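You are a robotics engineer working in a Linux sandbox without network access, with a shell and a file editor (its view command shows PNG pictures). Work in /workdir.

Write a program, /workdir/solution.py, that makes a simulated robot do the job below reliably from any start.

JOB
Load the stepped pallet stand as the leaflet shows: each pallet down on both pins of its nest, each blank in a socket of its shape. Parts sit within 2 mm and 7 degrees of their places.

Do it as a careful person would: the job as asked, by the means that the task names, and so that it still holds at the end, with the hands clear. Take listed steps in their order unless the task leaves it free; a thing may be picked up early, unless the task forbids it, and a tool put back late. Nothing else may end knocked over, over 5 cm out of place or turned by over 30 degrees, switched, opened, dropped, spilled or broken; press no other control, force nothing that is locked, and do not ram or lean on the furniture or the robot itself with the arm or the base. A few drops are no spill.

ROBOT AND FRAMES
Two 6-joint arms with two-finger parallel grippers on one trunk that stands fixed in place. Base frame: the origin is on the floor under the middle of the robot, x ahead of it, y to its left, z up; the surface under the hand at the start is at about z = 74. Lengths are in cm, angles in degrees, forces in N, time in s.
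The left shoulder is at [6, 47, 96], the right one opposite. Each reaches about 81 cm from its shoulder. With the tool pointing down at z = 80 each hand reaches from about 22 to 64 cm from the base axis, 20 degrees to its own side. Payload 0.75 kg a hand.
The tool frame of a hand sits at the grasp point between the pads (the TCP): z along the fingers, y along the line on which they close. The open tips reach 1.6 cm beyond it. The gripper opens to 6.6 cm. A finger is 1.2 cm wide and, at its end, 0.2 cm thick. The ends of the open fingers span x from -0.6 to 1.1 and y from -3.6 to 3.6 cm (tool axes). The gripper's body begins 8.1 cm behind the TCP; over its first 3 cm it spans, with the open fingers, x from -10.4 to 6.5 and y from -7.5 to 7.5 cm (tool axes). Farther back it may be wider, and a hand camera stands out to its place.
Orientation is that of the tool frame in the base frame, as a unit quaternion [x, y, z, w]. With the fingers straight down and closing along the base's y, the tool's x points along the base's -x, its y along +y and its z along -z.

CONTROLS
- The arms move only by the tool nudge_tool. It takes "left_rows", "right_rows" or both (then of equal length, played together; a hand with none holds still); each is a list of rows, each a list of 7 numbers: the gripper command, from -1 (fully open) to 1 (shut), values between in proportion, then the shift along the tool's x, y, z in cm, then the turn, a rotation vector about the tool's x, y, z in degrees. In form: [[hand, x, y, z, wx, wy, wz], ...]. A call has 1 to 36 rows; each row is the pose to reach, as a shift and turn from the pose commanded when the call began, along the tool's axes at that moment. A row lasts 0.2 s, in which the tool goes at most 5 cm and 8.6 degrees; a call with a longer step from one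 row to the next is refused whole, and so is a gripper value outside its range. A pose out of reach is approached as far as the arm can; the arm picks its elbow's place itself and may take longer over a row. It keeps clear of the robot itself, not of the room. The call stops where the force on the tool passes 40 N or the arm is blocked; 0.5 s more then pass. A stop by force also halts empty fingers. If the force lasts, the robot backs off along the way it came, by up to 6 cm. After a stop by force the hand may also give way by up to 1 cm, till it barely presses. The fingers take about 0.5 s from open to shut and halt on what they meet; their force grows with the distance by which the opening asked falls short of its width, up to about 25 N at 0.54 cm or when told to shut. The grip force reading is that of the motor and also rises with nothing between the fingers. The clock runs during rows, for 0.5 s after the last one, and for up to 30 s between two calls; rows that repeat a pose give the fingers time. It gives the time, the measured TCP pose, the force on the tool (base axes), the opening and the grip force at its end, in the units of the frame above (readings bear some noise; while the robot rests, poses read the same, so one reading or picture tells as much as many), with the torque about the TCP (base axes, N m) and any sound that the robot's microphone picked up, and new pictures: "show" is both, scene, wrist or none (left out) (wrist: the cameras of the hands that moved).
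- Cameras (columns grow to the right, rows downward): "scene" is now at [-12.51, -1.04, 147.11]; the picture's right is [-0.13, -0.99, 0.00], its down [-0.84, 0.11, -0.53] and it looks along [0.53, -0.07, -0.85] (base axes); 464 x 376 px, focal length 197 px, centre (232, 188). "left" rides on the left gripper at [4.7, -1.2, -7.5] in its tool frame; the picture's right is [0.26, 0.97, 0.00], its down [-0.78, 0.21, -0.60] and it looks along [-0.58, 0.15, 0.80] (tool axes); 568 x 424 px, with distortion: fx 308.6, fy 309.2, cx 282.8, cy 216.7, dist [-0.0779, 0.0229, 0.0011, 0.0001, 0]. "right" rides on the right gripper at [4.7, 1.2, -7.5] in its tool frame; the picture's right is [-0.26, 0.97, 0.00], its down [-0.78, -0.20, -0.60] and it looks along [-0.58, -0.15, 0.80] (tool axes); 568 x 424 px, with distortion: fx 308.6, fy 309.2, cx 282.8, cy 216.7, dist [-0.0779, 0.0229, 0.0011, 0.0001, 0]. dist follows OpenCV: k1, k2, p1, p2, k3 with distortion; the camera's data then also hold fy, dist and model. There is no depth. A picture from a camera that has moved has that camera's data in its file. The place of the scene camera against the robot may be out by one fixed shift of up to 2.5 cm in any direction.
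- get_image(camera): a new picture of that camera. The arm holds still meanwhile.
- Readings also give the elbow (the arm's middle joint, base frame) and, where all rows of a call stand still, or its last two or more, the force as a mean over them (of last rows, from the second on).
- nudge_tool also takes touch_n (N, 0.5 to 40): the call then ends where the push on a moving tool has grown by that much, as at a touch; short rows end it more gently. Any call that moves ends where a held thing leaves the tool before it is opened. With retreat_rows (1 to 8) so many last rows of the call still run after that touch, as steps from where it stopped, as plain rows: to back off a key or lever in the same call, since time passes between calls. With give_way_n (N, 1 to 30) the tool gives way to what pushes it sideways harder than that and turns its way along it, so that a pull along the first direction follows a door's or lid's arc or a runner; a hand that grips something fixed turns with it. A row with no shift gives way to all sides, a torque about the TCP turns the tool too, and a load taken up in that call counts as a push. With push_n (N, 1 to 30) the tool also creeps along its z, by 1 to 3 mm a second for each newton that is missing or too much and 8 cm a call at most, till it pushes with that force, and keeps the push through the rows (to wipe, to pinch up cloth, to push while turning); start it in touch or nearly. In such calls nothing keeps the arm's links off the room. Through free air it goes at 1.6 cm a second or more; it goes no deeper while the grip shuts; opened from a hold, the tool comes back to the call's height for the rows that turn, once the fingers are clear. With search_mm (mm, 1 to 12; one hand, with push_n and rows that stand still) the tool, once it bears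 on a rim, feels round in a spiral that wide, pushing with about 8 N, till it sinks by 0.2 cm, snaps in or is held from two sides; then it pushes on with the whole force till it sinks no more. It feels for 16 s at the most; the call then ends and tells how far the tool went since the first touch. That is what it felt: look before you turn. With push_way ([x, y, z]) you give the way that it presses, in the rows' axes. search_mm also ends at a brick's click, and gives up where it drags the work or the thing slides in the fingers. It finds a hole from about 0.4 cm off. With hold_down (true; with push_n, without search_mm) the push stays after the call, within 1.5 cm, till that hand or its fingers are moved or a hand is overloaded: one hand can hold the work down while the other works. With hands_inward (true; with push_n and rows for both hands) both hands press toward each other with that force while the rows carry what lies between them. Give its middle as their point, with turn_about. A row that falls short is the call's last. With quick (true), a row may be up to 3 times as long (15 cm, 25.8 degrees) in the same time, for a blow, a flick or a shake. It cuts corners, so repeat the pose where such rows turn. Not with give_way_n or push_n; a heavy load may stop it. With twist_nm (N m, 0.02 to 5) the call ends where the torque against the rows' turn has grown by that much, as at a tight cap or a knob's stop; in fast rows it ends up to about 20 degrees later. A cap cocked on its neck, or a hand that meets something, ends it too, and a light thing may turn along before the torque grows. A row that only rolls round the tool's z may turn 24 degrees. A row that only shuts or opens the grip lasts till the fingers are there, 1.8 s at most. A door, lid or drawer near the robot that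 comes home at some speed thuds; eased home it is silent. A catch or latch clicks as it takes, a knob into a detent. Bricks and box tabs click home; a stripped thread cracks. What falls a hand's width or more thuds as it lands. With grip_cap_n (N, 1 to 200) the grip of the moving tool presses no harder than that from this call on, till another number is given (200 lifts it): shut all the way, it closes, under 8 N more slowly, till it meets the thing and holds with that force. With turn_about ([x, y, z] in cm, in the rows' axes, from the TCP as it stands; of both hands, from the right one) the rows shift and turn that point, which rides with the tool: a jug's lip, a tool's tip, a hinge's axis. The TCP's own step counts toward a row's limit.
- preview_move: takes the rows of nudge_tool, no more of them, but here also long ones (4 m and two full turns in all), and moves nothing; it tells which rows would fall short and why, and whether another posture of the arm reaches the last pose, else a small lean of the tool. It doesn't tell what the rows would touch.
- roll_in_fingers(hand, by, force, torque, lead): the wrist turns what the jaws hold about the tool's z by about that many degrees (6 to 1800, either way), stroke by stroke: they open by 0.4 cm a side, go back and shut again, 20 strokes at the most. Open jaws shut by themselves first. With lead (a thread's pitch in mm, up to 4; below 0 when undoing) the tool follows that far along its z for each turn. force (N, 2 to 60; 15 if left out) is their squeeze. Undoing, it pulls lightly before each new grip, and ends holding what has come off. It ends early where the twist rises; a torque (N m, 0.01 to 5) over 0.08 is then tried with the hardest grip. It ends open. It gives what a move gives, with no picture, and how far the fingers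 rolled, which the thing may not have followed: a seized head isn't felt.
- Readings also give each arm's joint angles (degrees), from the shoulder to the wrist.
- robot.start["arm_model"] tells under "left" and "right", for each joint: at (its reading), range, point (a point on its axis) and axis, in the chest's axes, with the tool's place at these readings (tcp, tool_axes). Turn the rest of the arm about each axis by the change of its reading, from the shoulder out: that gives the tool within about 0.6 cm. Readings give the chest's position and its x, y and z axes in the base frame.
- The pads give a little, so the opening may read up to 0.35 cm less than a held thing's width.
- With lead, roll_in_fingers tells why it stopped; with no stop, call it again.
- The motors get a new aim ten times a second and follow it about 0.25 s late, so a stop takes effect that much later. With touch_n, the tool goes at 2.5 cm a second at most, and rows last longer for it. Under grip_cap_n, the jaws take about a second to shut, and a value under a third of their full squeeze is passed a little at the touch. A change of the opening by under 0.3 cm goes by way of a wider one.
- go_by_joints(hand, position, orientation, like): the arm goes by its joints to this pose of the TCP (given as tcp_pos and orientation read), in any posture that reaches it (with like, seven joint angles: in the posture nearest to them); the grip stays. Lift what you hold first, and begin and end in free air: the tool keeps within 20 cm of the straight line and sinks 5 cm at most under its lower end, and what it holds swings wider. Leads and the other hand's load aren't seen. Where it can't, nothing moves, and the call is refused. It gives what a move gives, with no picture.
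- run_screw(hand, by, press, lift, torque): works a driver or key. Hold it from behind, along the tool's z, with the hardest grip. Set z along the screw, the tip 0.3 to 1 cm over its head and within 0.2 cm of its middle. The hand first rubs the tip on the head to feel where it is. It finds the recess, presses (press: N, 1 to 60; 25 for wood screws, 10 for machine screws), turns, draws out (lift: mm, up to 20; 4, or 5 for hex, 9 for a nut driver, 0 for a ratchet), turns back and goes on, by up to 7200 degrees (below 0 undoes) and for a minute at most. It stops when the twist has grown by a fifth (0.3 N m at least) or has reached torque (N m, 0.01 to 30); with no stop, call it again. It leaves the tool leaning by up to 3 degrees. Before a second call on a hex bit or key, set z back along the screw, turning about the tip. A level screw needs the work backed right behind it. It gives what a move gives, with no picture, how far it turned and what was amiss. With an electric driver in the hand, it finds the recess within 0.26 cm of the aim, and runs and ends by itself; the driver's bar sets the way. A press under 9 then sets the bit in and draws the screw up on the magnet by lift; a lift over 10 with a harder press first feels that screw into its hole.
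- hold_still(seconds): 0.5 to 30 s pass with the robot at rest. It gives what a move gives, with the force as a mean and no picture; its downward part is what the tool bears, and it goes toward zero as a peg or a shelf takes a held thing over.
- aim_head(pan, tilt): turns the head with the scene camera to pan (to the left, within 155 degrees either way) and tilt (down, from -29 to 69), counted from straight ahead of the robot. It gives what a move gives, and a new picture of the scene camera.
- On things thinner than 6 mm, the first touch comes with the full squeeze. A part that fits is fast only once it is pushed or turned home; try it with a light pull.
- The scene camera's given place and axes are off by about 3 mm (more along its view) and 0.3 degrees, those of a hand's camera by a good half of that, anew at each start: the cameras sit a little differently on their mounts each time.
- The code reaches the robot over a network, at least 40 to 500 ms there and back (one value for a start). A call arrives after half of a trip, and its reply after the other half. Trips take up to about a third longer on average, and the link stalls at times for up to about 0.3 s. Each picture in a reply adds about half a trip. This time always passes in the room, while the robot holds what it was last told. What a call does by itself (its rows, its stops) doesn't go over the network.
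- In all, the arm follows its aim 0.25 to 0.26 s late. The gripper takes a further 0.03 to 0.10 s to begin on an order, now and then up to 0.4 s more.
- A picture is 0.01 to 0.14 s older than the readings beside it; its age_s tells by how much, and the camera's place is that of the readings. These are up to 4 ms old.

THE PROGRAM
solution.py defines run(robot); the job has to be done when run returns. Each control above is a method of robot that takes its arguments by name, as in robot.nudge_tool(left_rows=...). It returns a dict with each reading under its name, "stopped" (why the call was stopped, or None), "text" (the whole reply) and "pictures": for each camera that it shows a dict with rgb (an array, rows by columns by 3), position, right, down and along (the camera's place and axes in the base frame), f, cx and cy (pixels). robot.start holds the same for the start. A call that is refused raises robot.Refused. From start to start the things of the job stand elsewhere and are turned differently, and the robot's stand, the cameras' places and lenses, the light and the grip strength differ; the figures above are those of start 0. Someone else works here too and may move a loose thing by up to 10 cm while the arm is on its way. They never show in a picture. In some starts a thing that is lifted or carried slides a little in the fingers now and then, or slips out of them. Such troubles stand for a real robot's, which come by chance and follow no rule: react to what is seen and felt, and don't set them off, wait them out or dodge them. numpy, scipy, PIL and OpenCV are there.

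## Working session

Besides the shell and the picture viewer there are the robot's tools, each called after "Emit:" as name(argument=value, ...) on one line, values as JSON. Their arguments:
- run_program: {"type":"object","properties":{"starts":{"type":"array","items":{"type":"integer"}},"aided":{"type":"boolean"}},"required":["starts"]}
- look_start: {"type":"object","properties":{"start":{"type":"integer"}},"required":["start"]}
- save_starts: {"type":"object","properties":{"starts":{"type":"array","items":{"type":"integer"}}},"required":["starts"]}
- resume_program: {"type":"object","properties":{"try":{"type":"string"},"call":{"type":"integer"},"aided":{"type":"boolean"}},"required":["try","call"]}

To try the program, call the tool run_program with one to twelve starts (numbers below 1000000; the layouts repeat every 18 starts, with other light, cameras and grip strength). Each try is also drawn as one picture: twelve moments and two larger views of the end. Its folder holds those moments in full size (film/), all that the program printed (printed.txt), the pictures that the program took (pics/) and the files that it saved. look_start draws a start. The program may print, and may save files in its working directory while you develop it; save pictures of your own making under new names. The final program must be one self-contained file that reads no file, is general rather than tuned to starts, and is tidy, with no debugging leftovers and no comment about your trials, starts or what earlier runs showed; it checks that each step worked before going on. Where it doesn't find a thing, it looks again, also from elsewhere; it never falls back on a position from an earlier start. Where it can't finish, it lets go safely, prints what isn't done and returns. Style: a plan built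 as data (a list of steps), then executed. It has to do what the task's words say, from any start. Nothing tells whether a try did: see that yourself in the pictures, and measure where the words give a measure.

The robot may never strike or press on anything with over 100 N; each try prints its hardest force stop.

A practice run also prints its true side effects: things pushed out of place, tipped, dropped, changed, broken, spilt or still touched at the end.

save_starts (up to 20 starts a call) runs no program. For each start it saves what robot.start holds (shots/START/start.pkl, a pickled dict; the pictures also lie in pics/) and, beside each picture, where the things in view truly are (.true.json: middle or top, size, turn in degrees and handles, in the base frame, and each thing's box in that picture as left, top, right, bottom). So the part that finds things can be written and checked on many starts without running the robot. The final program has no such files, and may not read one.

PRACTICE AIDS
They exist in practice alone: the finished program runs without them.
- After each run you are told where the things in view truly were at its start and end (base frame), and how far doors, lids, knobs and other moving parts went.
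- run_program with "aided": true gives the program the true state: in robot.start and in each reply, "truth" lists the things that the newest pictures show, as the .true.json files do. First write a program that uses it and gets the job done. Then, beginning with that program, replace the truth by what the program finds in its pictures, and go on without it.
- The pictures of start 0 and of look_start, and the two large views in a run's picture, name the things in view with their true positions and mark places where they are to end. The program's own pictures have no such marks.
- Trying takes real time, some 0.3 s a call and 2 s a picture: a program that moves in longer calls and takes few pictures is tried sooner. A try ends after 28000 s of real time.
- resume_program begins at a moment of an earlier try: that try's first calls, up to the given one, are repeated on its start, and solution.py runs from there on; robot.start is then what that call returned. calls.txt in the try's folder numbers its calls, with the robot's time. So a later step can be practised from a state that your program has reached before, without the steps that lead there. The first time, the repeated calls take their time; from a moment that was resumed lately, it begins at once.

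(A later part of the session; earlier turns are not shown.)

```bash
cd /workdir && cat src/40_arm.py src/45_room.py
```

```text
# ------------------------------------------------------------------ the arms

FINGERS_DOWN = pose(turn=(0, 180, 0))


class Linkage:
    """The joints of one arm, counted the same way round on both sides."""

    def __init__(self, model, chest):
        points, at = np.array(model["point"]) + chest, model["at"]
        upper = points[3] - points[1]
        self.shoulder = points[1]
        self.upper, self.fore = norm(upper), norm(points[5] - points[3])
        self.hand = norm(np.array(model["tcp"]) + chest - points[5])
        ahead = np.cross(model["axis"][1], Z)
        self.crank = np.degrees(np.arctan2(upper @ ahead, upper[2])) - at[1]
        self.low, self.high = np.delete(np.array(model["range"]), 2, axis=0).T

    def links(self, q):
        """The frames of the six joints and of the tool."""
        turns = np.radians(np.asarray(q) + [0, self.crank, -self.crank, 0, 0, 0])
        steps = np.tile(np.eye(4), (7, *turns.shape[:-1], 1, 1))
        for k, (i, j) in enumerate(((0, 1), (2, 0), (2, 0), (0, 1), (2, 0), (0, 1))):
            steps[k, ..., i, i] = steps[k, ..., j, j] = np.cos(turns[..., k])
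            steps[k, ..., j, i], steps[k, ..., i, j] = np.sin(turns[..., k]), -np.sin(turns[..., k])
        for k, shift in ((0, self.shoulder), (2, self.upper * Z), (4, self.fore * Z), (6, self.hand * Z)):
            steps[k, ..., :3, 3] = shift
        return list(itertools.accumulate(steps, np.matmul))

    def tool(self, q):
        return self.links(q)[-1]

    def angles(self, tools):
        """Joint angles for tool poses, with the elbow up and the wrist bent down."""
        out = tools[..., :3, 3] - self.hand * tools[..., :3, 2] - self.shoulder
        span = norm(out)
        swing = np.arctan2(out[..., 1], out[..., 0])
        cosine = (span ** 2 - self.upper ** 2 - self.fore ** 2) / (2 * self.upper * self.fore)
        elbow = np.arccos(np.clip(cosine, -1, 1))
        lean = (np.arctan2(norm(out[..., :2]), out[..., 2])
                - np.arctan2(self.fore * np.sin(elbow), self.upper + self.fore * np.cos(elbow)))
        side = np.stack([-np.sin(swing), np.cos(swing), 0 * swing], axis=-1)
        along = np.cross(side, Z) * np.sin(lean + elbow)[..., None] + Z * np.cos(lean + elbow)[..., None]
        wrist = np.stack([np.cross(side, along), side, along], axis=-2) @ tools[..., :3, :3]
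        q = np.stack([swing, lean, elbow, np.arctan2(wrist[..., 1, 2], wrist[..., 0, 2]),
                      np.arccos(np.clip(wrist[..., 2, 2], -1, 1)),
                      np.arctan2(wrist[..., 2, 1], -wrist[..., 2, 0])], axis=-1)
        return np.degrees(q) + [0, -self.crank, self.crank, 0, 0, 0]

    def leeway(self, tools, offsets):
        """Degrees left to the nearest joint stop, straight elbow or straight wrist."""
        q = self.angles(tools) - offsets
        low = np.maximum(self.low, [-120, -90, self.crank + 10, -100, 12, -180])
        high = np.minimum(self.high, [120, 180, 165, 100, 180, 180])
        return np.minimum(q - low, high - q).min(axis=-1)

    def forearm(self, tools):
        """Points under the forearm."""
        frames = self.links(self.angles(tools))
        elbow, wrist = frames[2][..., None, :3, 3], frames[4][..., None, :3, 3]
        return wrist + np.linspace(0.1, 0.7, 7)[:, None] * (elbow - wrist) - 3.5 * Z


class Eye:
    """A hand's camera: where it sits on the tool, and what the fingers hide from it."""

    def __init__(self, view, tool, opening):
        self.lens = view
        self.listed = inverse(tool) @ view.read
        fit = view.fit(finger_outlines(opening), inverse(self.listed), [0.3] * 3 + [0.01] * 3, (24, 12, 6, 3))
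        self.mount = inverse(fit.pose) if fit.share > 0.5 else self.listed
        self.share = fit.share  # DEV
        columns, rows = (np.arange(1.5, size, 4) for size in view.size)
        self.grid = (len(rows), len(columns))
        self.sights = carry(self.mount, 30 * view.rays(np.stack(np.meshgrid(columns, rows), axis=-1)))
        self.masks = {}
        fingers = view.rgb[~widened(self.free(opening), 10)] + 0.5
        self.white = np.median(fingers / fingers.mean(axis=1, keepdims=True), axis=0)

    def free(self, opening):
        """Which pixels the fingers leave free."""
        opening = round(opening * 20) / 20
        if opening not in self.masks:
            hidden = fingers_shape(opening).hides(self.sights, self.mount[:3, 3], 0.03)
            hidden = cv2.resize(hidden.reshape(self.grid).astype(np.float32), tuple(self.lens.size))
            self.masks[opening] = blurred(hidden, 2) < 0.15
        return self.masks[opening]

    def sees(self, points, opening, border=8):
        """Which points, given in the tool's frame, come into the picture."""
        seen = carry(inverse(self.mount), points)
        self.lens.free = self.free(opening)
        return (seen[..., 2] > 3) & self.lens.shows(self.lens.pixels(seen), border)


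def twists(axes, centres, point):
    """How a point moves and turns for a degree about each of some axes; one column each."""
    return np.vstack([np.radians(np.cross(axes, point - centres)).T, np.transpose(axes)])


class Calibration:
    """The stand's place and the errors of both arms' readings, from sights of the stand."""

    ARM = {"left": slice(4, 16), "right": slice(16, 28)}
    DOUBT = np.r_[50, 50, 0.5, 50, np.tile(np.r_[1.2, 0.8, 0.8, 3.5, 2, 2.5, [0.04] * 3, [0.2] * 3], 2)]
    NOISE = np.diag(np.square([0.04] * 3 + [0.08] * 3))

    def __init__(self, bench):
        self.prior = np.r_[40, 0, bench, np.zeros(25)]
        self.values = self.prior.copy()
        self.sights = {side: [] for side in self.ARM}

    @property
    def stand(self):
        return pose(self.values[:3], self.values[3] * Z)

    def offsets(self, arm):
        return self.values[self.ARM[arm.side]][:6]

    def mount(self, arm):
        shift, turn = self.values[self.ARM[arm.side]][6:].reshape(2, 3)
        return pose(TIP + shift, turn) @ pose(-TIP) @ arm.eye.mount

    def add(self, arm, fit):
        sights = self.sights[arm.side]
        sights.append((arm, arm.joints, fit))
        if len(sights) > 14:
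            postures = np.array([joints for _, joints, _ in sights])
            apart = norm(postures[:, None] - postures) + np.tril(np.full((len(sights),) * 2, np.inf))
            del sights[apart.min(axis=1).argmin()]
        for tolerance in (1e4, 1e3, 100, 20, 20) if len(sights) < 5 else (20, 20):
            self._refine(tolerance)

    def _refine(self, tolerance):
        knowledge = np.diag(self.DOUBT ** -2)
        pull = knowledge @ (self.prior - self.values)
        stand = self.stand
        for arm, joints, fit in itertools.chain(*self.sights.values()):
            *frames, tool = arm.linkage.links(joints + self.offsets(arm))
            tip = tool @ pose(TIP)
            seen = stand @ inverse(fit.pose) @ inverse(self.mount(arm)) @ pose(TIP)
            miss = np.r_[gap(tip, seen)]
            axes = [frame[:3, k] for frame, k in zip(frames, (2, 1, 1, 2, 1, 2))]
            by_stand = np.c_[np.eye(6, 3), twists(np.eye(3), stand[:3, 3], seen[:3, 3])]
            slope = np.zeros((6, len(self.values)))
            slope[:, :4] = -by_stand[:, [0, 1, 2, 5]]
            slope[:, self.ARM[arm.side]] = np.c_[twists(axes, np.array(frames)[:, :3, 3], tip[:3, 3]),
                                                 np.kron(np.eye(2), tool[:3, :3])]
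            trust = np.linalg.inv(by_stand @ fit.spread @ by_stand.T * 4 + self.NOISE)
            trust /= 1 + miss @ trust @ miss / tolerance
            knowledge = knowledge + slope.T @ trust @ slope
            pull = pull + slope.T @ trust @ miss
        self.values = self.values + np.linalg.solve(knowledge, pull)


class Trouble(Exception):
    """A step did not go as meant."""


class Arm:
    """Moves one hand.  The poses that it takes and gives are true ones, not readings."""

    WIDEST = 6.6
    FRICTION = np.array([0.12, 0.64, 0.24, 0.12, 0.11, 0.06])  # degrees by which a joint trails its command
    SAG = 0.025 * np.eye(6)[1]  # degrees for each cm that the wrist is out from the shoulder

    def __init__(self, robot, side, calibration):
        self.robot, self.side, self.calibration = robot, side, calibration
        self.linkage = Linkage(robot.start["arm_model"][side], np.array(robot.start["chest position"]))
        self.reply = robot.start
        self.joints = self.linkage.angles(self.reading())
        self.eye = Eye(View(robot.start["pictures"][side]), self.reading(), self.opening)
        self.command, self.drag, self.touching = self.joints, np.zeros(6), False
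        self.grip = -1.0

    def reading(self):
        turn = Rotation.from_quat(self.reply[f"{self.side}_orientation"]).as_rotvec(degrees=True)
        return pose(self.reply[f"{self.side}_tcp_pos"], turn)

    @property
    def opening(self):
        return self.reply[f"{self.side}_gripper_width"]

    @property
    def tool(self):
        return self.linkage.tool(self.joints + self.calibration.offsets(self))

    @property
    def camera(self):
        return self.tool @ self.calibration.mount(self)

    def leeway(self, tools):
        return self.linkage.leeway(tools, self.calibration.offsets(self))

    def view(self, picture=None):
        view = View(picture or self.robot.get_image(camera=self.side)["pictures"][self.side])
        view.free, view.white = self.eye.free(self.opening), self.eye.white
        self.joints = self.linkage.angles(view.read @ inverse(self.eye.listed))
        return view

    def commands(self, path):
        """What the joints must be told, against sag and friction, to go along a path of readings."""
        drags, extreme = [self.drag], path[0]
        for joints in path[1:]:
            drags.append(np.where(abs(joints - extreme) > 0.03, np.sign(joints - extreme), drags[-1]))
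            extreme = np.where((joints - extreme) * drags[-1] > 0, joints, extreme)
        self.drag = drags[-1]
        out = norm((self.linkage.links(path)[4][:, :3, 3] - self.linkage.shoulder)[:, :2])
        commands = path + self.FRICTION * np.array(drags) - self.SAG * out[:, None]
        return np.vstack([self.command, commands]) if self.touching else commands

    def play(self, commands):
        """Sends one row for each command after the first, which is the present one."""
        for first in range(0, len(commands) - 1, 36):
            aims = self.linkage.tool(commands[first:first + 37])
            rows = [[self.grip, *step[:3, 3].tolist(), *turn_of(step).tolist()] for step in inverse(aims[0]) @ aims[1:]]
            self.reply = self.robot.nudge_tool(**{f"{self.side}_rows": rows})
            self.joints, self.command = self.linkage.angles(self.reading()), commands[-1]
            if self.reply["stopped"] or "out of reach" in self.reply["text"]:
                self.touching = False
                raise Trouble(f"the {self.side} arm stopped: {self.reply['stopped'] or 'out of reach'}")

    def follow(self, path, pace, settle):
        """Eases along a path of true joint angles."""
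        path = path - self.calibration.offsets(self)
        commands = self.commands(path)
        tools = self.linkage.tool(commands)
        turned = Rotation.from_matrix(tools[1:, :3, :3] @ tools[:-1, :3, :3].transpose(0, 2, 1))
        strides = np.max([norm(np.diff(tools[:, :3, 3], axis=0)) / 4.2, np.degrees(turned.magnitude()) / 7.8,
                          abs(np.diff(commands, axis=0)).max(axis=1) / 9], axis=0)
        progress = np.r_[0, np.cumsum(strides + 1e-6)] / pace
        for count in itertools.count(1):
            ticks = np.arange(count) + 0.5
            speeds = np.minimum(1, np.minimum(ticks / 1.5, (count - ticks) / 2.5))
            if speeds.sum() >= progress[-1]:
                break
        marks = np.r_[0, np.cumsum(speeds) / speeds.sum(), np.ones(settle)] * progress[-1]
        self.touching = False
        self.play(np.array([np.interp(marks, progress, column) for column in commands.T]).T)
        trace("move", side=self.side, start=path[0], goal=path[-1], drag=self.drag, joints=self.joints, count=count, pace=pace)  # DEV

    def slide(self, goal, pace=0.4):
        """Moves the tool in a straight line through free air."""
        if self.leeway(goal) < -2:
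            raise Trouble(f"the {self.side} arm does not reach")
        self.follow(self.linkage.angles(straight(self.tool, goal)), pace, 1)

    def lower(self, goal, pace=0.12):
        """Moves the tool gently toward a pose where it may touch; tells by how much it stays above it."""
        self.slide(goal, pace)
        self.touching = True
        return self.tool[2, 3] - goal[2, 3]

    def set_opening(self, opening):
        """The opening that the fingers take with the next rows."""
        self.grip = float(np.clip(1 - 2 * opening / self.WIDEST, -1, 1))

    def jaws(self, opening):
        self.set_opening(opening)
        self.play(np.array([self.command] * 4))


def straight(start, end):
    shift, turn = gap(start, end)
    count = 2 + int(norm(shift) / 0.7 + norm(turn) / 3)
    return np.array([moved(start, shift * part, turn * part) for part in np.linspace(0, 1, count)])
# ------------------------------------------------------------------ keeping clear

def skin(corners, spacing):
    """Points all over the convex hull of some corners."""
    points = []
    for a, b, c in np.asarray(corners)[ConvexHull(corners).simplices]:
        count = int(max(norm(a - b), norm(b - c), norm(c - a)) / spacing * 2) + 1
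        points += [a + (i * (b - a) + j * (c - a)) / count for i in range(count + 1) for j in range(count + 1 - i)]
    points = np.array(points)
    chosen = list(corners)
    nearest = norm(points[:, None] - np.asarray(corners)).min(axis=1)
    while nearest.max() > 0.7 * spacing:
        chosen.append(points[nearest.argmax()])
        nearest = np.minimum(nearest, norm(points - chosen[-1]))
    return np.array(chosen)


def box(*spans):
    return np.array(list(itertools.product(*spans)), float)


BLADE_SKIN = skin(BLADE, 0.9)
FINGER_SKIN = np.vstack([BLADE_SKIN[BLADE_SKIN[:, 2] > -2.5], skin(BLADE, 1.6), skin(KNUCKLE, 2)])
BODY_SKIN = np.vstack([skin(box(*spans), spacing) for *spans, spacing in (
    ((-3.2, 3.2), (-7.5, 7.5), (-10.5, -8.1), 2), ((3, 6.5), (-2.8, 2.8), (-10.3, -7.0), 1.8),
    ((-11, -3), (-2.5, 2.5), (-13.5, -9), 2), ((-3.3, 3.3), (-3.3, 3.3), (-23, -10.5), 2.8))])
PLATFORM = box((-20, 18.3), (-63, 63), (76, 84))


class Relief:
    """The height of everything on the bench, also widened by a few margins."""

    CELL, CORNER, CELLS = 0.25, np.array([-10.0, -125.0]), (480, 920)
    MARGINS = (0.0, 0.25, 0.75, 1.5, 2.5)

    def __init__(self, bench, solids):
        heights = np.full(self.CELLS, bench, np.float32)
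        for corners in sorted(solids, key=lambda corners: corners[:, 2].max()):
            outline = np.rint(16 * (corners[:, :2] - self.CORNER)[:, ::-1] / self.CELL).astype(np.int32)
            cv2.fillConvexPoly(heights, cv2.convexHull(outline), float(corners[:, 2].max()), shift=4)
        self.bench = bench
        self.heights = [cv2.dilate(heights, disc(margin / self.CELL)) for margin in self.MARGINS]

    def under(self, points, level=0):
        cells = ((points[..., :2] - self.CORNER) / self.CELL + 0.5).astype(np.int32)
        return self.heights[level][cells[..., 0].clip(0, self.CELLS[0] - 1), cells[..., 1].clip(0, self.CELLS[1] - 1)]

    def above(self, frames, points, level):
        """How far the lowest of some points, carried by each frame, is above what lies under it."""
        placed = points @ frames[:, :3, :3].transpose(0, 2, 1) + frames[:, None, :3, 3]
        return (placed[..., 2] - self.under(placed, level)).min(axis=1, initial=np.inf)

    def room(self, arm, tools, opening):
        """For each pose of the hand: 0 if it would touch something, up to 3 if it is well clear."""
        fingers = np.vstack([on_finger(FINGER_SKIN, side, opening) for side in (-1, 1)])
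        forearm = arm.linkage.forearm(tools)
        grade = np.zeros(len(tools), int)
        left = np.flatnonzero((forearm[..., 2] > self.under(forearm, 4)).all(axis=1))
        for level, (finger_gap, body_gap) in enumerate(((0.1, 0.4), (0.1, 1.2), (1.2, 2.0)), 1):
            left = left[self.above(tools[left], BODY_SKIN, level + 1) > body_gap]
            left = left[self.above(tools[left], fingers, level) > finger_gap]
            grade[left] = level
        return grade

    def in_sight(self, eyes, points):
        """Whether nothing stands between the eyes and the points."""
        way = unit(eyes - points)
        clear = np.ones(way.shape[:-1], bool)
        for distance in (1, 2, 3, 4, 5.5, 7, 9, 11, 13, 16):
            probes = points + np.minimum(distance, norm(eyes - points))[..., None] * way
            clear &= probes[..., 2] > self.under(probes)
        return clear


def raised(arm, tool, rise):
    """A pose higher up, drawn in toward the shoulder as far as the arm's reach needs."""
    inward = unit((arm.linkage.shoulder - tool[:3, 3]) * (1, 1, 0))
    for draw in np.r_[np.arange(0, rise + 0.1, 0.5), -np.arange(0.5, rise, 0.5)]:
        higher = moved(tool, rise * Z + draw * inward)
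        if arm.leeway(higher) > min(2, arm.leeway(tool) - 1):
            return higher
    return tool


def route(arm, goal, relief, load=np.zeros((0, 3))):
    """Joint angles along the lowest clear way to a pose: up, across and down."""
    start, linkage = arm.tool, arm.linkage
    rises = (0, 2, 4, 7, 10, 14, 19, 25)
    for up, down in sorted(itertools.product(rises, rises), key=lambda pair: sum(pair) + max(pair)):
        leave, arrive = (linkage.angles(straight(end, raised(arm, end, rise)))
                         for end, rise in ((start, up), (goal, down)))
        count = 3 + int((abs(arrive[-1] - leave[-1]) * (1, 1, 0.6, 0.4, 0.4, 0.2)).max() / 1.3)
        across = np.linspace(leave[-1], arrive[-1], count)
        tools = linkage.tool(across)
        ends = np.minimum(norm(tools[:, :3, 3] - start[:3, 3]), norm(tools[:, :3, 3] - goal[:3, 3])) < 1
        if ((relief.above(tools, load, 3) > np.where(ends, -9, 1.3)).all()
                and (relief.room(arm, tools, arm.opening) >= np.where(ends, 2, 3)).all()):
            return np.vstack([leave, across, arrive[::-1]])
    raise Trouble("no clear way for the arm")


def lookouts(arm, bench):
    """A spread of easy poses well above the bench, to look around from."""
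    q = np.random.default_rng(0).uniform((-100, -45, 25, -40, 20, -165), (100, 62, 150, 40, 115, 165), (30000, 6))
    tools = arm.linkage.tool(q)
    x, y, z = tools[:, :3, 3].T
    return tools[(abs(z - bench - 28) < 16) & (x > 20) & (y * np.sign(arm.linkage.shoulder[1]) > -20)
                 & (tools[:, 2, 2] < -0.4) & (arm.leeway(tools) > 8)][:4000]


def sharpness(arm, tools, points, relief, facing=Z):
    """For each pose, the pixels that a cm at each point would take up; zero where it isn't seen."""
    eyes = (tools @ arm.eye.mount)[:, :3, 3]
    links = eyes[:, None] - points
    steepness = unit(links) @ facing
    seen = arm.eye.sees((points - tools[:, None, :3, 3]) @ tools[:, :3, :3], arm.opening - 1.4, 24) & (steepness > 0.45)
    which, where = np.nonzero(seen)
    seen[which, where] = relief.in_sight(eyes[which], points[where])
    return seen * arm.eye.lens.focal[0] * np.sqrt(abs(steepness)) / norm(links)


def effort(arm, tools):
    """About how many seconds the way to each pose takes."""
    return abs(arm.linkage.angles(tools) - arm.joints).max(axis=-1) / 38
```

```bash
cd /workdir && cat src/50_parts.py src/55_world.py
```

```text
# ------------------------------------------------------------------ finding the parts

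Find = namedtuple("Find", "pose merit seen")
GREYS = ("steel", "aluminium")
CHART_CELL = 0.5
CHART = np.stack(np.meshgrid(np.arange(14, 92, CHART_CELL), np.arange(-118, 90, CHART_CELL), indexing="ij"), axis=-1)


def attitudes(kind, tilts, step):
    """Turns of a part about the upright, from each of some tilts, without those that look alike."""
    chosen = []
    for tilt, yaw in itertools.product(tilts, np.arange(0, 360, step)):
        frame = pose(turn=yaw * Z) @ tilt
        alike = np.einsum("aij,bij->ab", frame @ kind.twins, np.reshape(chosen, (-1, 4, 4)))
        if alike.max(initial=0) < 2 + 2 * np.cos(np.radians(0.7 * step)) and not (
                kind.is_round and yaw and abs(frame[2, 2]) > 0.99):
            chosen.append(frame)
    return chosen


ANY_TILT = [pose(turn=tilt * X) @ pose(turn=spin * Z) for tilt in range(0, 181, 30)
            for spin in np.linspace(0, 180, 1 + round(5 * np.sin(np.radians(tilt))), endpoint=False)]
ATTITUDES = {name: [attitudes(kind, kind.rests[:1], 12), attitudes(kind, kind.rests[1:], 15),
                    attitudes(kind, ANY_TILT, 30)] for name, kind in KINDS.items()}


class Glance:
    """One picture, searched for parts.

    things are the shapes and poses of all that may hide a part, and support is what a part may lie on.
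    """

    def __init__(self, view, camera, things, support):
        self.view, self.camera, self.support = view, camera, support
        self.back = inverse(camera)
        self.others = [(shape, self.back @ place) for shape, place in things]
        self.masks = colour_masks(view)
        clutter = view.covered(carry(place, corners) for shape, place in self.others for corners in shape.corners)
        self.open = view.free & ~widened(clutter, 3)
        plain = self.open & ~widened(np.any(list(self.masks.values()), axis=0), 2)
        grey = blurred(view.rgb.mean(axis=2), 1)
        neutral = np.indices(grey[::4, ::4].shape).sum(axis=0) % 2 * 255
        width = np.clip(int(1.8 * view.focal[0] / (camera[2, 3] - support.bench)), 12, 40)
        usual = cv2.medianBlur(np.where(plain[::4, ::4], grey[::4, ::4], neutral).astype(np.uint8), 2 * width + 1)
        self.shade = np.where(plain, np.log((grey + 4) / (cv2.resize(usual, tuple(view.size)) + 4.0)), 0)
        self.masks.update(steel=self.shade < -0.28, aluminium=self.shade > 0.15)

    def from_above(self, height):
        """The pixels of the chart's cells at some height over the bench, and which are seen well."""
        cells = np.dstack([CHART, np.full(CHART.shape[:2], self.support.bench + height)])
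        seen = carry(self.back, cells)
        pixels = self.view.pixels(seen).astype(np.float32)
        steep = self.camera[2, 3] - cells[..., 2] > 0.5 * norm(seen)
        return pixels, steep & (norm(seen) < 56) & (seen[..., 2] > 4) & self.view.shows(pixels)

    def seeds(self):
        """Kinds and pixels where the colours hint at a part, the clearest first."""
        pixels, seen = self.from_above(2)
        hints = {**self.masks, "steel": np.clip(-self.shade / 0.7, 0, 1.3), "aluminium": np.clip(self.shade / 0.4, 0, 1)}
        seeds = []
        for name, hint in hints.items():
            flat = cv2.remap(hint.astype(np.float32), pixels, None, cv2.INTER_LINEAR) * seen
            strength = blurred(flat, 1.7) - blurred(flat, 5) if KINDS[name].is_blank else blurred(flat, 3.5)
            for cell in np.argwhere((strength > 0.25) & (strength >= cv2.dilate(strength, disc(5)))):
                seeds.append((strength[tuple(cell)], name, pixels[tuple(cell)]))
        return [seed[1:] for seed in sorted(seeds, key=lambda seed: -seed[0])]

    def patch(self, name, place):
        return self.view.covered(carry(self.back @ place, corners) for corners in KINDS[name].shape.corners)

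    def in_view(self, name, place):
        """The share of a part that the picture would show."""
        kind = KINDS[name]
        points = carry(self.back @ place, kind.shape.points[::4])
        seen = (points[:, 2] > 3) & self.view.shows(self.view.pixels(points))
        for shape, frame in self.others:
            seen[seen] = ~shape.hides(carry(inverse(frame), points[seen]), inverse(frame)[:3, 3], -0.15)
        return seen.mean()

    def clarity(self, point):
        """How well the picture shows a place: 1 from half a metre straight above."""
        link = self.camera[:3, 3] - point
        return 50 / norm(link) * np.sqrt(max(unit(link)[2], 0))

    def judge(self, name, fit):
        """Adds to a fit's edges how well the colours fill its outline, and no more than that."""
        kind, place = KINDS[name], self.camera @ fit.pose
        whole = inner = self.patch(name, place)
        if name == "aluminium":
            inner = self.view.covered([carry(fit.pose, kind.corners[np.argsort(kind.corners @ place[2, :3])[4:]])])
        scale = self.view.focal[0] / max(fit.pose[2, 3], 8)
        known = self.open if name in GREYS else self.view.free
        inner, ring = inner & known, widened(whole, 2 + 0.5 * scale) & ~widened(whole, 1 + 0.15 * scale) & known
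        if inner.sum() < 20 or ring.sum() < 20:
            return Find(place, 0.0, 0.0)
        inside, outside = self.tell_apart(name, inner, ring)
        around = np.argwhere(ring) - np.argwhere(whole).mean(axis=0)
        spill = 2 * max(np.mean(outside & (around @ way > 0)) for way in polygon(1, 8))
        merit = fit.share + inside.mean() - spill - self.stray(kind, fit.pose, inner, scale)
        self.terms = getattr(self, 'terms', []) + [(merit, fit.share, inside.mean(), spill, fit.share + inside.mean() - spill - merit)]  # DEV
        return Find(place, merit, self.in_view(name, place))

    def tell_apart(self, name, inner, ring):
        """Which pixels within an outline, and which around it, look like the part."""
        if name not in GREYS:
            glare = (self.shade[inner] > 0.3) & (name == "brass") & (self.masks[name][inner].mean() > 0.15)
            return self.masks[name][inner] | glare, self.masks[name][ring]
        brighter = np.mean(self.shade[inner]) - np.median(self.shade[ring])
        plausible = brighter > 0.15 if name == "aluminium" else brighter < -0.03 and self.shade[inner].mean() < -0.2
        inside, outside = self.view.tone[inner], self.view.tone[ring]
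        swatches = [np.array([band.mean(axis=0) for band in np.array_split(tones[tones.sum(axis=1).argsort()], 3)])
                    for tones in (inside, outside)]
        own, other = (norm(np.vstack([inside, outside])[:, None] - swatch).min(axis=1) for swatch in swatches)
        return np.split((own + 2 < other) & plausible, [len(inside)])

    def stray(self, kind, frame, inner, scale):
        """How much of the edges inside a part's outline its model does not account for."""
        columns, rows = np.rint(self.view.outline(kind.shape, frame)[1]).astype(int).T
        drawn = np.zeros(inner.shape, bool)
        drawn[rows, columns] = True
        strength = sum(np.square(slope[inner]).sum(axis=1) for slope in self.view.slopes)
        strength = np.square(strength / (strength + 25))
        return strength[~widened(drawn, 1.5 + 0.13 * scale)[inner]].sum() / (strength.sum() + 1)

    def resting(self, kind, frame, pixel):
        """The pose, turned like frame, in which a part seen at a pixel lies on its support."""
        ray = self.camera[:3, 3] + np.arange(5, 80, 0.05)[:, None] * (self.view.rays(pixel) @ self.camera[:3, :3].T)
        offset = frame[:3, :3] @ kind.middle
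        middle = ray[(ray[:, 2] - offset[2] - kind.depth(frame) < self.support.under(ray)).argmax()]
        return moved(frame, middle - offset - frame[:3, 3])

    def refine(self, name, place, flat):
        """Fits a part from a guess: as lying flat on its support, or else as it may."""
        frame = self.back @ place
        first = np.clip(0.45 * self.view.focal[0] / max(frame[2, 3], 5), 4, 10)
        slack = (0.6, 0.6, 0.25, 0.5, 0.5, 15) if flat else (0.6, 0.6, 0.6, 15, 15, 15)
        fit = self.view.fit(KINDS[name].shape, frame, slack, (first, 3, 2), self.others, axes=place[:3, :3])
        return self.judge(name, fit)

    def follow(self, name, place, span=1.2):
        """Finds a part again near where it was."""
        flat = is_flat(KINDS[name], place)
        matches = self.view.search(KINDS[name].shape, [self.back @ place], span, self.others)
        if not matches:
            return Find(place, 0.0, 0.0)
        spot = on_level(self.view, self.camera, self.view.pixels(matches[0][:3, 3]), place[2, 3])[0]
        return self.refine(name, moved(levelled(KINDS[name], place) if flat else place, spot - place[:3, 3]), flat)

    def identify(self, name, pixel):
        """The best pose for a part near a pixel: upright, else on a side, else leaning."""
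        kind, best = KINDS[name], Find(None, 0.0, 0.0)
        for stage, frames in enumerate(ATTITUDES[name]):
            guesses = [self.back @ self.resting(kind, frame, pixel) for frame in frames]
            for match in self.view.search(kind.shape, guesses, 0.5 + 0.4 * kind.radius, self.others)[:2 + 2 * stage]:
                place = self.resting(kind, self.camera @ match, self.view.pixels(carry(match, kind.middle)))
                find = self.refine(name, place, stage < 2)
                find = find._replace(merit=find.merit - (0, 0.08, 0.3)[stage])
                best = max(best, find, key=lambda find: find.merit)
            hopeless = stage > 0 and (best.seen < 0.85 or name in GREYS and best.merit < 1)
            if best.merit > (1.65, 1.35, 0)[stage] or hopeless:
                break
        return best


def levelled(kind, place):
    """The pose turned about its origin onto the nearest side on which the part lies flat."""
    ups = np.array([rest @ twin for rest in kind.rests for twin in kind.twins])[:, 2, :3]
    if kind.is_round:
        ups = np.array([Z, -Z, unit(place[2, :3] * (1, 1, 0))])
    up = place[:3, :3] @ ups[(ups @ place[2, :3]).argmax()]
    return moved(place, turn=unit(np.cross(up, Z)) * np.degrees(np.arccos(min(up[2], 1))))


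def is_flat(kind, place):
    return norm(gap(place, levelled(kind, place))[1]) < 7
# ------------------------------------------------------------------ what is where

class Part:
    """A pallet or a blank.  nest is set once it is seated; proof grows with each good sight of it."""

    def __init__(self, name, place):
        self.name, self.kind, self.pose = name, KINDS[name], place
        self.nest, self.proof, self.clarity, self.mishaps = None, 0.0, 0.0, 0

    @property
    def middle(self):
        return carry(self.pose, self.kind.middle)


class World:
    """All that the pictures have shown of the bench."""

    CREDIBLE, SURE = 0.95, 0.4

    def __init__(self, calibration):
        self.calibration = calibration
        self.parts, self.board, self.tray = [], None, None
        self.grain = np.zeros(CHART.shape[:2], complex)
        self.looks = np.zeros(CHART.shape[:2])
        self.bare = np.zeros(CHART.shape[:2], bool)
        self.trodden = np.zeros(CHART.shape[:2], bool)  # where parts have stood

    @property
    def stand(self):
        return self.calibration.stand

    @property
    def bench(self):
        return self.stand[2, 3]

    def loose(self, name=None):
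        return [part for part in self.parts if part.nest is None and name in (None, part.name)]

    def seat(self, kind, nest):
        """Where a part belongs, in the stand's frame."""
        return nest_pose(*nest) @ pose((PLATE + BLANK_HEIGHT / 2) * kind.is_blank * Z)

    def place_of(self, part):
        return part.pose if part.nest is None else self.stand @ self.seat(part.kind, part.nest)

    def fixed(self):
        """The stand and what is seated on it."""
        return [(STAND, self.stand)] + [(part.kind.shape, self.place_of(part)) for part in self.parts if part.nest]

    def floors(self):
        solids = [carry(self.stand, corners) for corners in STAND.corners if np.ptp(corners[:, 0]) > 1]
        if self.tray is not None:
            solids.append(carry(self.tray, at_height(oblong(*TRAY_HALF), TRAY_FLOOR)))
        return solids

    def relief(self, without=()):
        things = [(STAND, self.stand), (TRAY, self.tray)]
        things += [(part.kind.shape, self.place_of(part)) for part in self.parts
                   if part not in without and part.proof > 0.15]
        solids = [carry(place, corners) for shape, place in things if place is not None for corners in shape.corners]
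        if self.board is None:
            solids += [carry(self.stand, box((19 + z / 2, 55), (-35, 35), (z,))) for z in range(2, 30, 2)]
        else:
            solids += [carry(self.board @ BOARD_FACE, box((0, BOARD_WIDTH), (y, y + 1), (0,))) for y in range(31)]
        return Relief(self.bench, [PLATFORM] + self.floors() + solids)

    def glance(self, view, camera):
        hidden = [PLATFORM] + ([] if self.board is None else [carry(self.board, BOARD.corners[0])])
        view.free = view.free & ~widened(view.covered(carry(inverse(camera), corners) for corners in hidden), 3)
        return Glance(view, camera, self.fixed(), Relief(self.bench, self.floors()))

    def update(self, glance, wanted=KINDS):
        """Checks the known parts against a picture and adds those of the wanted kinds that are new."""
        taken = np.zeros(glance.open.shape, bool)
        for part in self.parts:
            if part.nest:
                taken |= glance.patch(part.name, self.place_of(part))
        missed = []
        for part in sorted(self.loose(), key=lambda part: -part.proof):
            seen = glance.in_view(part.name, part.pose)
            if seen < 0.3 or glance.clarity(part.middle) < 0.7:
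                continue
            find = glance.follow(part.name, part.pose)
            patch = glance.patch(part.name, find.pose)
            if find.merit > (1.45 if seen > 0.8 else 0.9) and taken[patch].sum() < 0.5 * patch.sum():
                self.confirm(part, find, glance)
                taken |= patch
            elif seen > 0.8:
                missed.append((part, find))
        seeds = [(part.name, glance.view.pixels(carry(glance.back, part.middle)), find) for part, find in missed]
        seeds += [(name, pixel, Find(None, 0.0, 0.0)) for name, pixel in glance.seeds() if name in wanted]
        near, finds = widened(taken, 5), []
        for name, pixel, find in seeds:
            if not near[tuple(np.clip(pixel, 0, glance.view.size - 1).astype(int)[::-1])]:
                finds.append((name, max(find, glance.identify(name, pixel), key=lambda find: find.merit)))
        missed = [part for part, _ in missed]
        for name, find in sorted(finds, key=lambda entry: -entry[1].merit):
            if find.merit < self.CREDIBLE or find.seen < 0.7:
                continue
            patch = glance.patch(name, find.pose)
            if taken[patch].sum() < 0.3 * patch.sum():
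                taken |= patch
                part = self.adopt(name, find.pose)
                self.confirm(part, find, glance)
                missed = [other for other in missed if other is not part]
        for part in missed:
            if not taken[glance.patch(part.name, part.pose)].any():
                part.proof, part.clarity = min(part.proof, 0.5) - 0.2, 0.0
        self.parts = [part for part in self.parts if part.proof > 0]
        self.chart(glance)

    def adopt(self, name, place):
        """The known part that lies about there, or else a new one."""
        new = Part(name, place)
        for part in self.loose(name):
            if norm(part.middle - new.middle) < part.kind.radius:
                return part
        self.parts.append(new)
        return new

    def confirm(self, part, find, glance):
        clarity = glance.clarity(part.middle) * find.seen ** 2 * (find.merit - 0.8)
        if clarity > 0.8 * part.clarity:
            part.pose, part.clarity = part.kind.nearest_twin(find.pose, part.pose), clarity
        part.proof += max(find.merit - 1.15, 0.02 * find.merit) * find.seen ** 2
        if part.proof > self.SURE:
            self.trodden |= norm(CHART - part.middle[:2]) < part.kind.radius + 1.5

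    def chart(self, glance):
        """Notes where the bench shows edges at the height of the tray's rim, and where it is bare."""
        pixels, seen = glance.from_above(TRAY_RIM)
        seen &= cv2.remap(glance.open.astype(np.uint8), pixels, None, cv2.INTER_NEAREST) > 0
        seen = ~widened(~seen, 1)
        grain = grain_of(cv2.remap(blurred(glance.view.tone, 1.2), pixels, None, cv2.INTER_LINEAR), 9)
        self.grain += seen * grain
        self.looks += seen
        shade = cv2.remap(glance.shade.astype(np.float32), pixels, None, cv2.INTER_LINEAR)
        self.bare |= seen & (abs(grain) < 0.3) & (abs(shade) < 0.2)

    def find_tray(self):
        grain = (self.grain / np.maximum(self.looks, 1)).astype(np.complex64)
        blanks = np.median([part.middle[:2] for part in self.parts if part.kind.is_blank] + [self.stand[:2, 3]], axis=0)
        half, matches = int(norm(TRAY_HALF) / CHART_CELL) + 2, []
        for yaw in np.arange(-90, 90, 1.5):
            turned = pose(turn=yaw * Z)
            cells = np.rint(carry(turned, TRAY.points)[:, :2] / CHART_CELL).astype(int) + half
            ways = carry(turned, TRAY.ways)
            rim = np.zeros((2 * half + 1,) * 2, np.complex64)
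            rim[tuple(cells.T)] = np.square(ways[:, 0] - 1j * ways[:, 1]) / len(cells)
            score = sum(cv2.filter2D(np.ascontiguousarray(half_of(grain)), -1, np.ascontiguousarray(half_of(rim)),
                                     borderType=cv2.BORDER_CONSTANT) for half_of in (np.real, np.imag))
            score = blurred(score, 1) * (norm(CHART - blanks) < 30)
            cell = np.unravel_index(score.argmax(), score.shape)
            matches.append((score[cell], pose((*CHART[cell], self.bench)) @ turned))
        score, tray = max(matches, key=lambda match: match[0])
        self.tray_score = score  # DEV
        self.tray = tray if score > 0.3 else None

    def spots(self, part, shoulders, count=8):
        """Free places for a part, among the other parts and within easy reach from some shoulders."""
        free = np.zeros(self.bare.shape, np.uint8)
        cv2.fillConvexPoly(free, cv2.convexHull(np.argwhere(self.trodden)[:, ::-1].astype(np.int32)), 1)
        relief = self.relief(without=[part])
        heights = relief.under(CHART)
        free &= (self.bare | self.trodden) & (heights < self.bench + TRAY_FLOOR + 0.05)
        elbow_room, head_room = (cv2.distanceTransform(mask.astype(np.uint8), cv2.DIST_L2, 5) * CHART_CELL
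                                 for mask in (free, heights < self.bench + 4))
        cost = sum(np.maximum(abs(norm(CHART - shoulder[:2]) - 46), 7) for shoulder in shoulders)
        cost += 0.1 * norm(CHART - part.middle[:2]) - 2 * np.minimum(elbow_room, 8) - np.minimum(head_room, 11)
        cost[elbow_room < part.kind.radius + 0.8] = np.inf
        spots = []
        while len(spots) < count and cost.min() < np.inf:
            cell = np.unravel_index(cost.argmin(), cost.shape)
            spots.append(np.r_[CHART[cell], heights[cell]])
            cost[norm(CHART - CHART[cell]) < 5] = np.inf
        return spots
```

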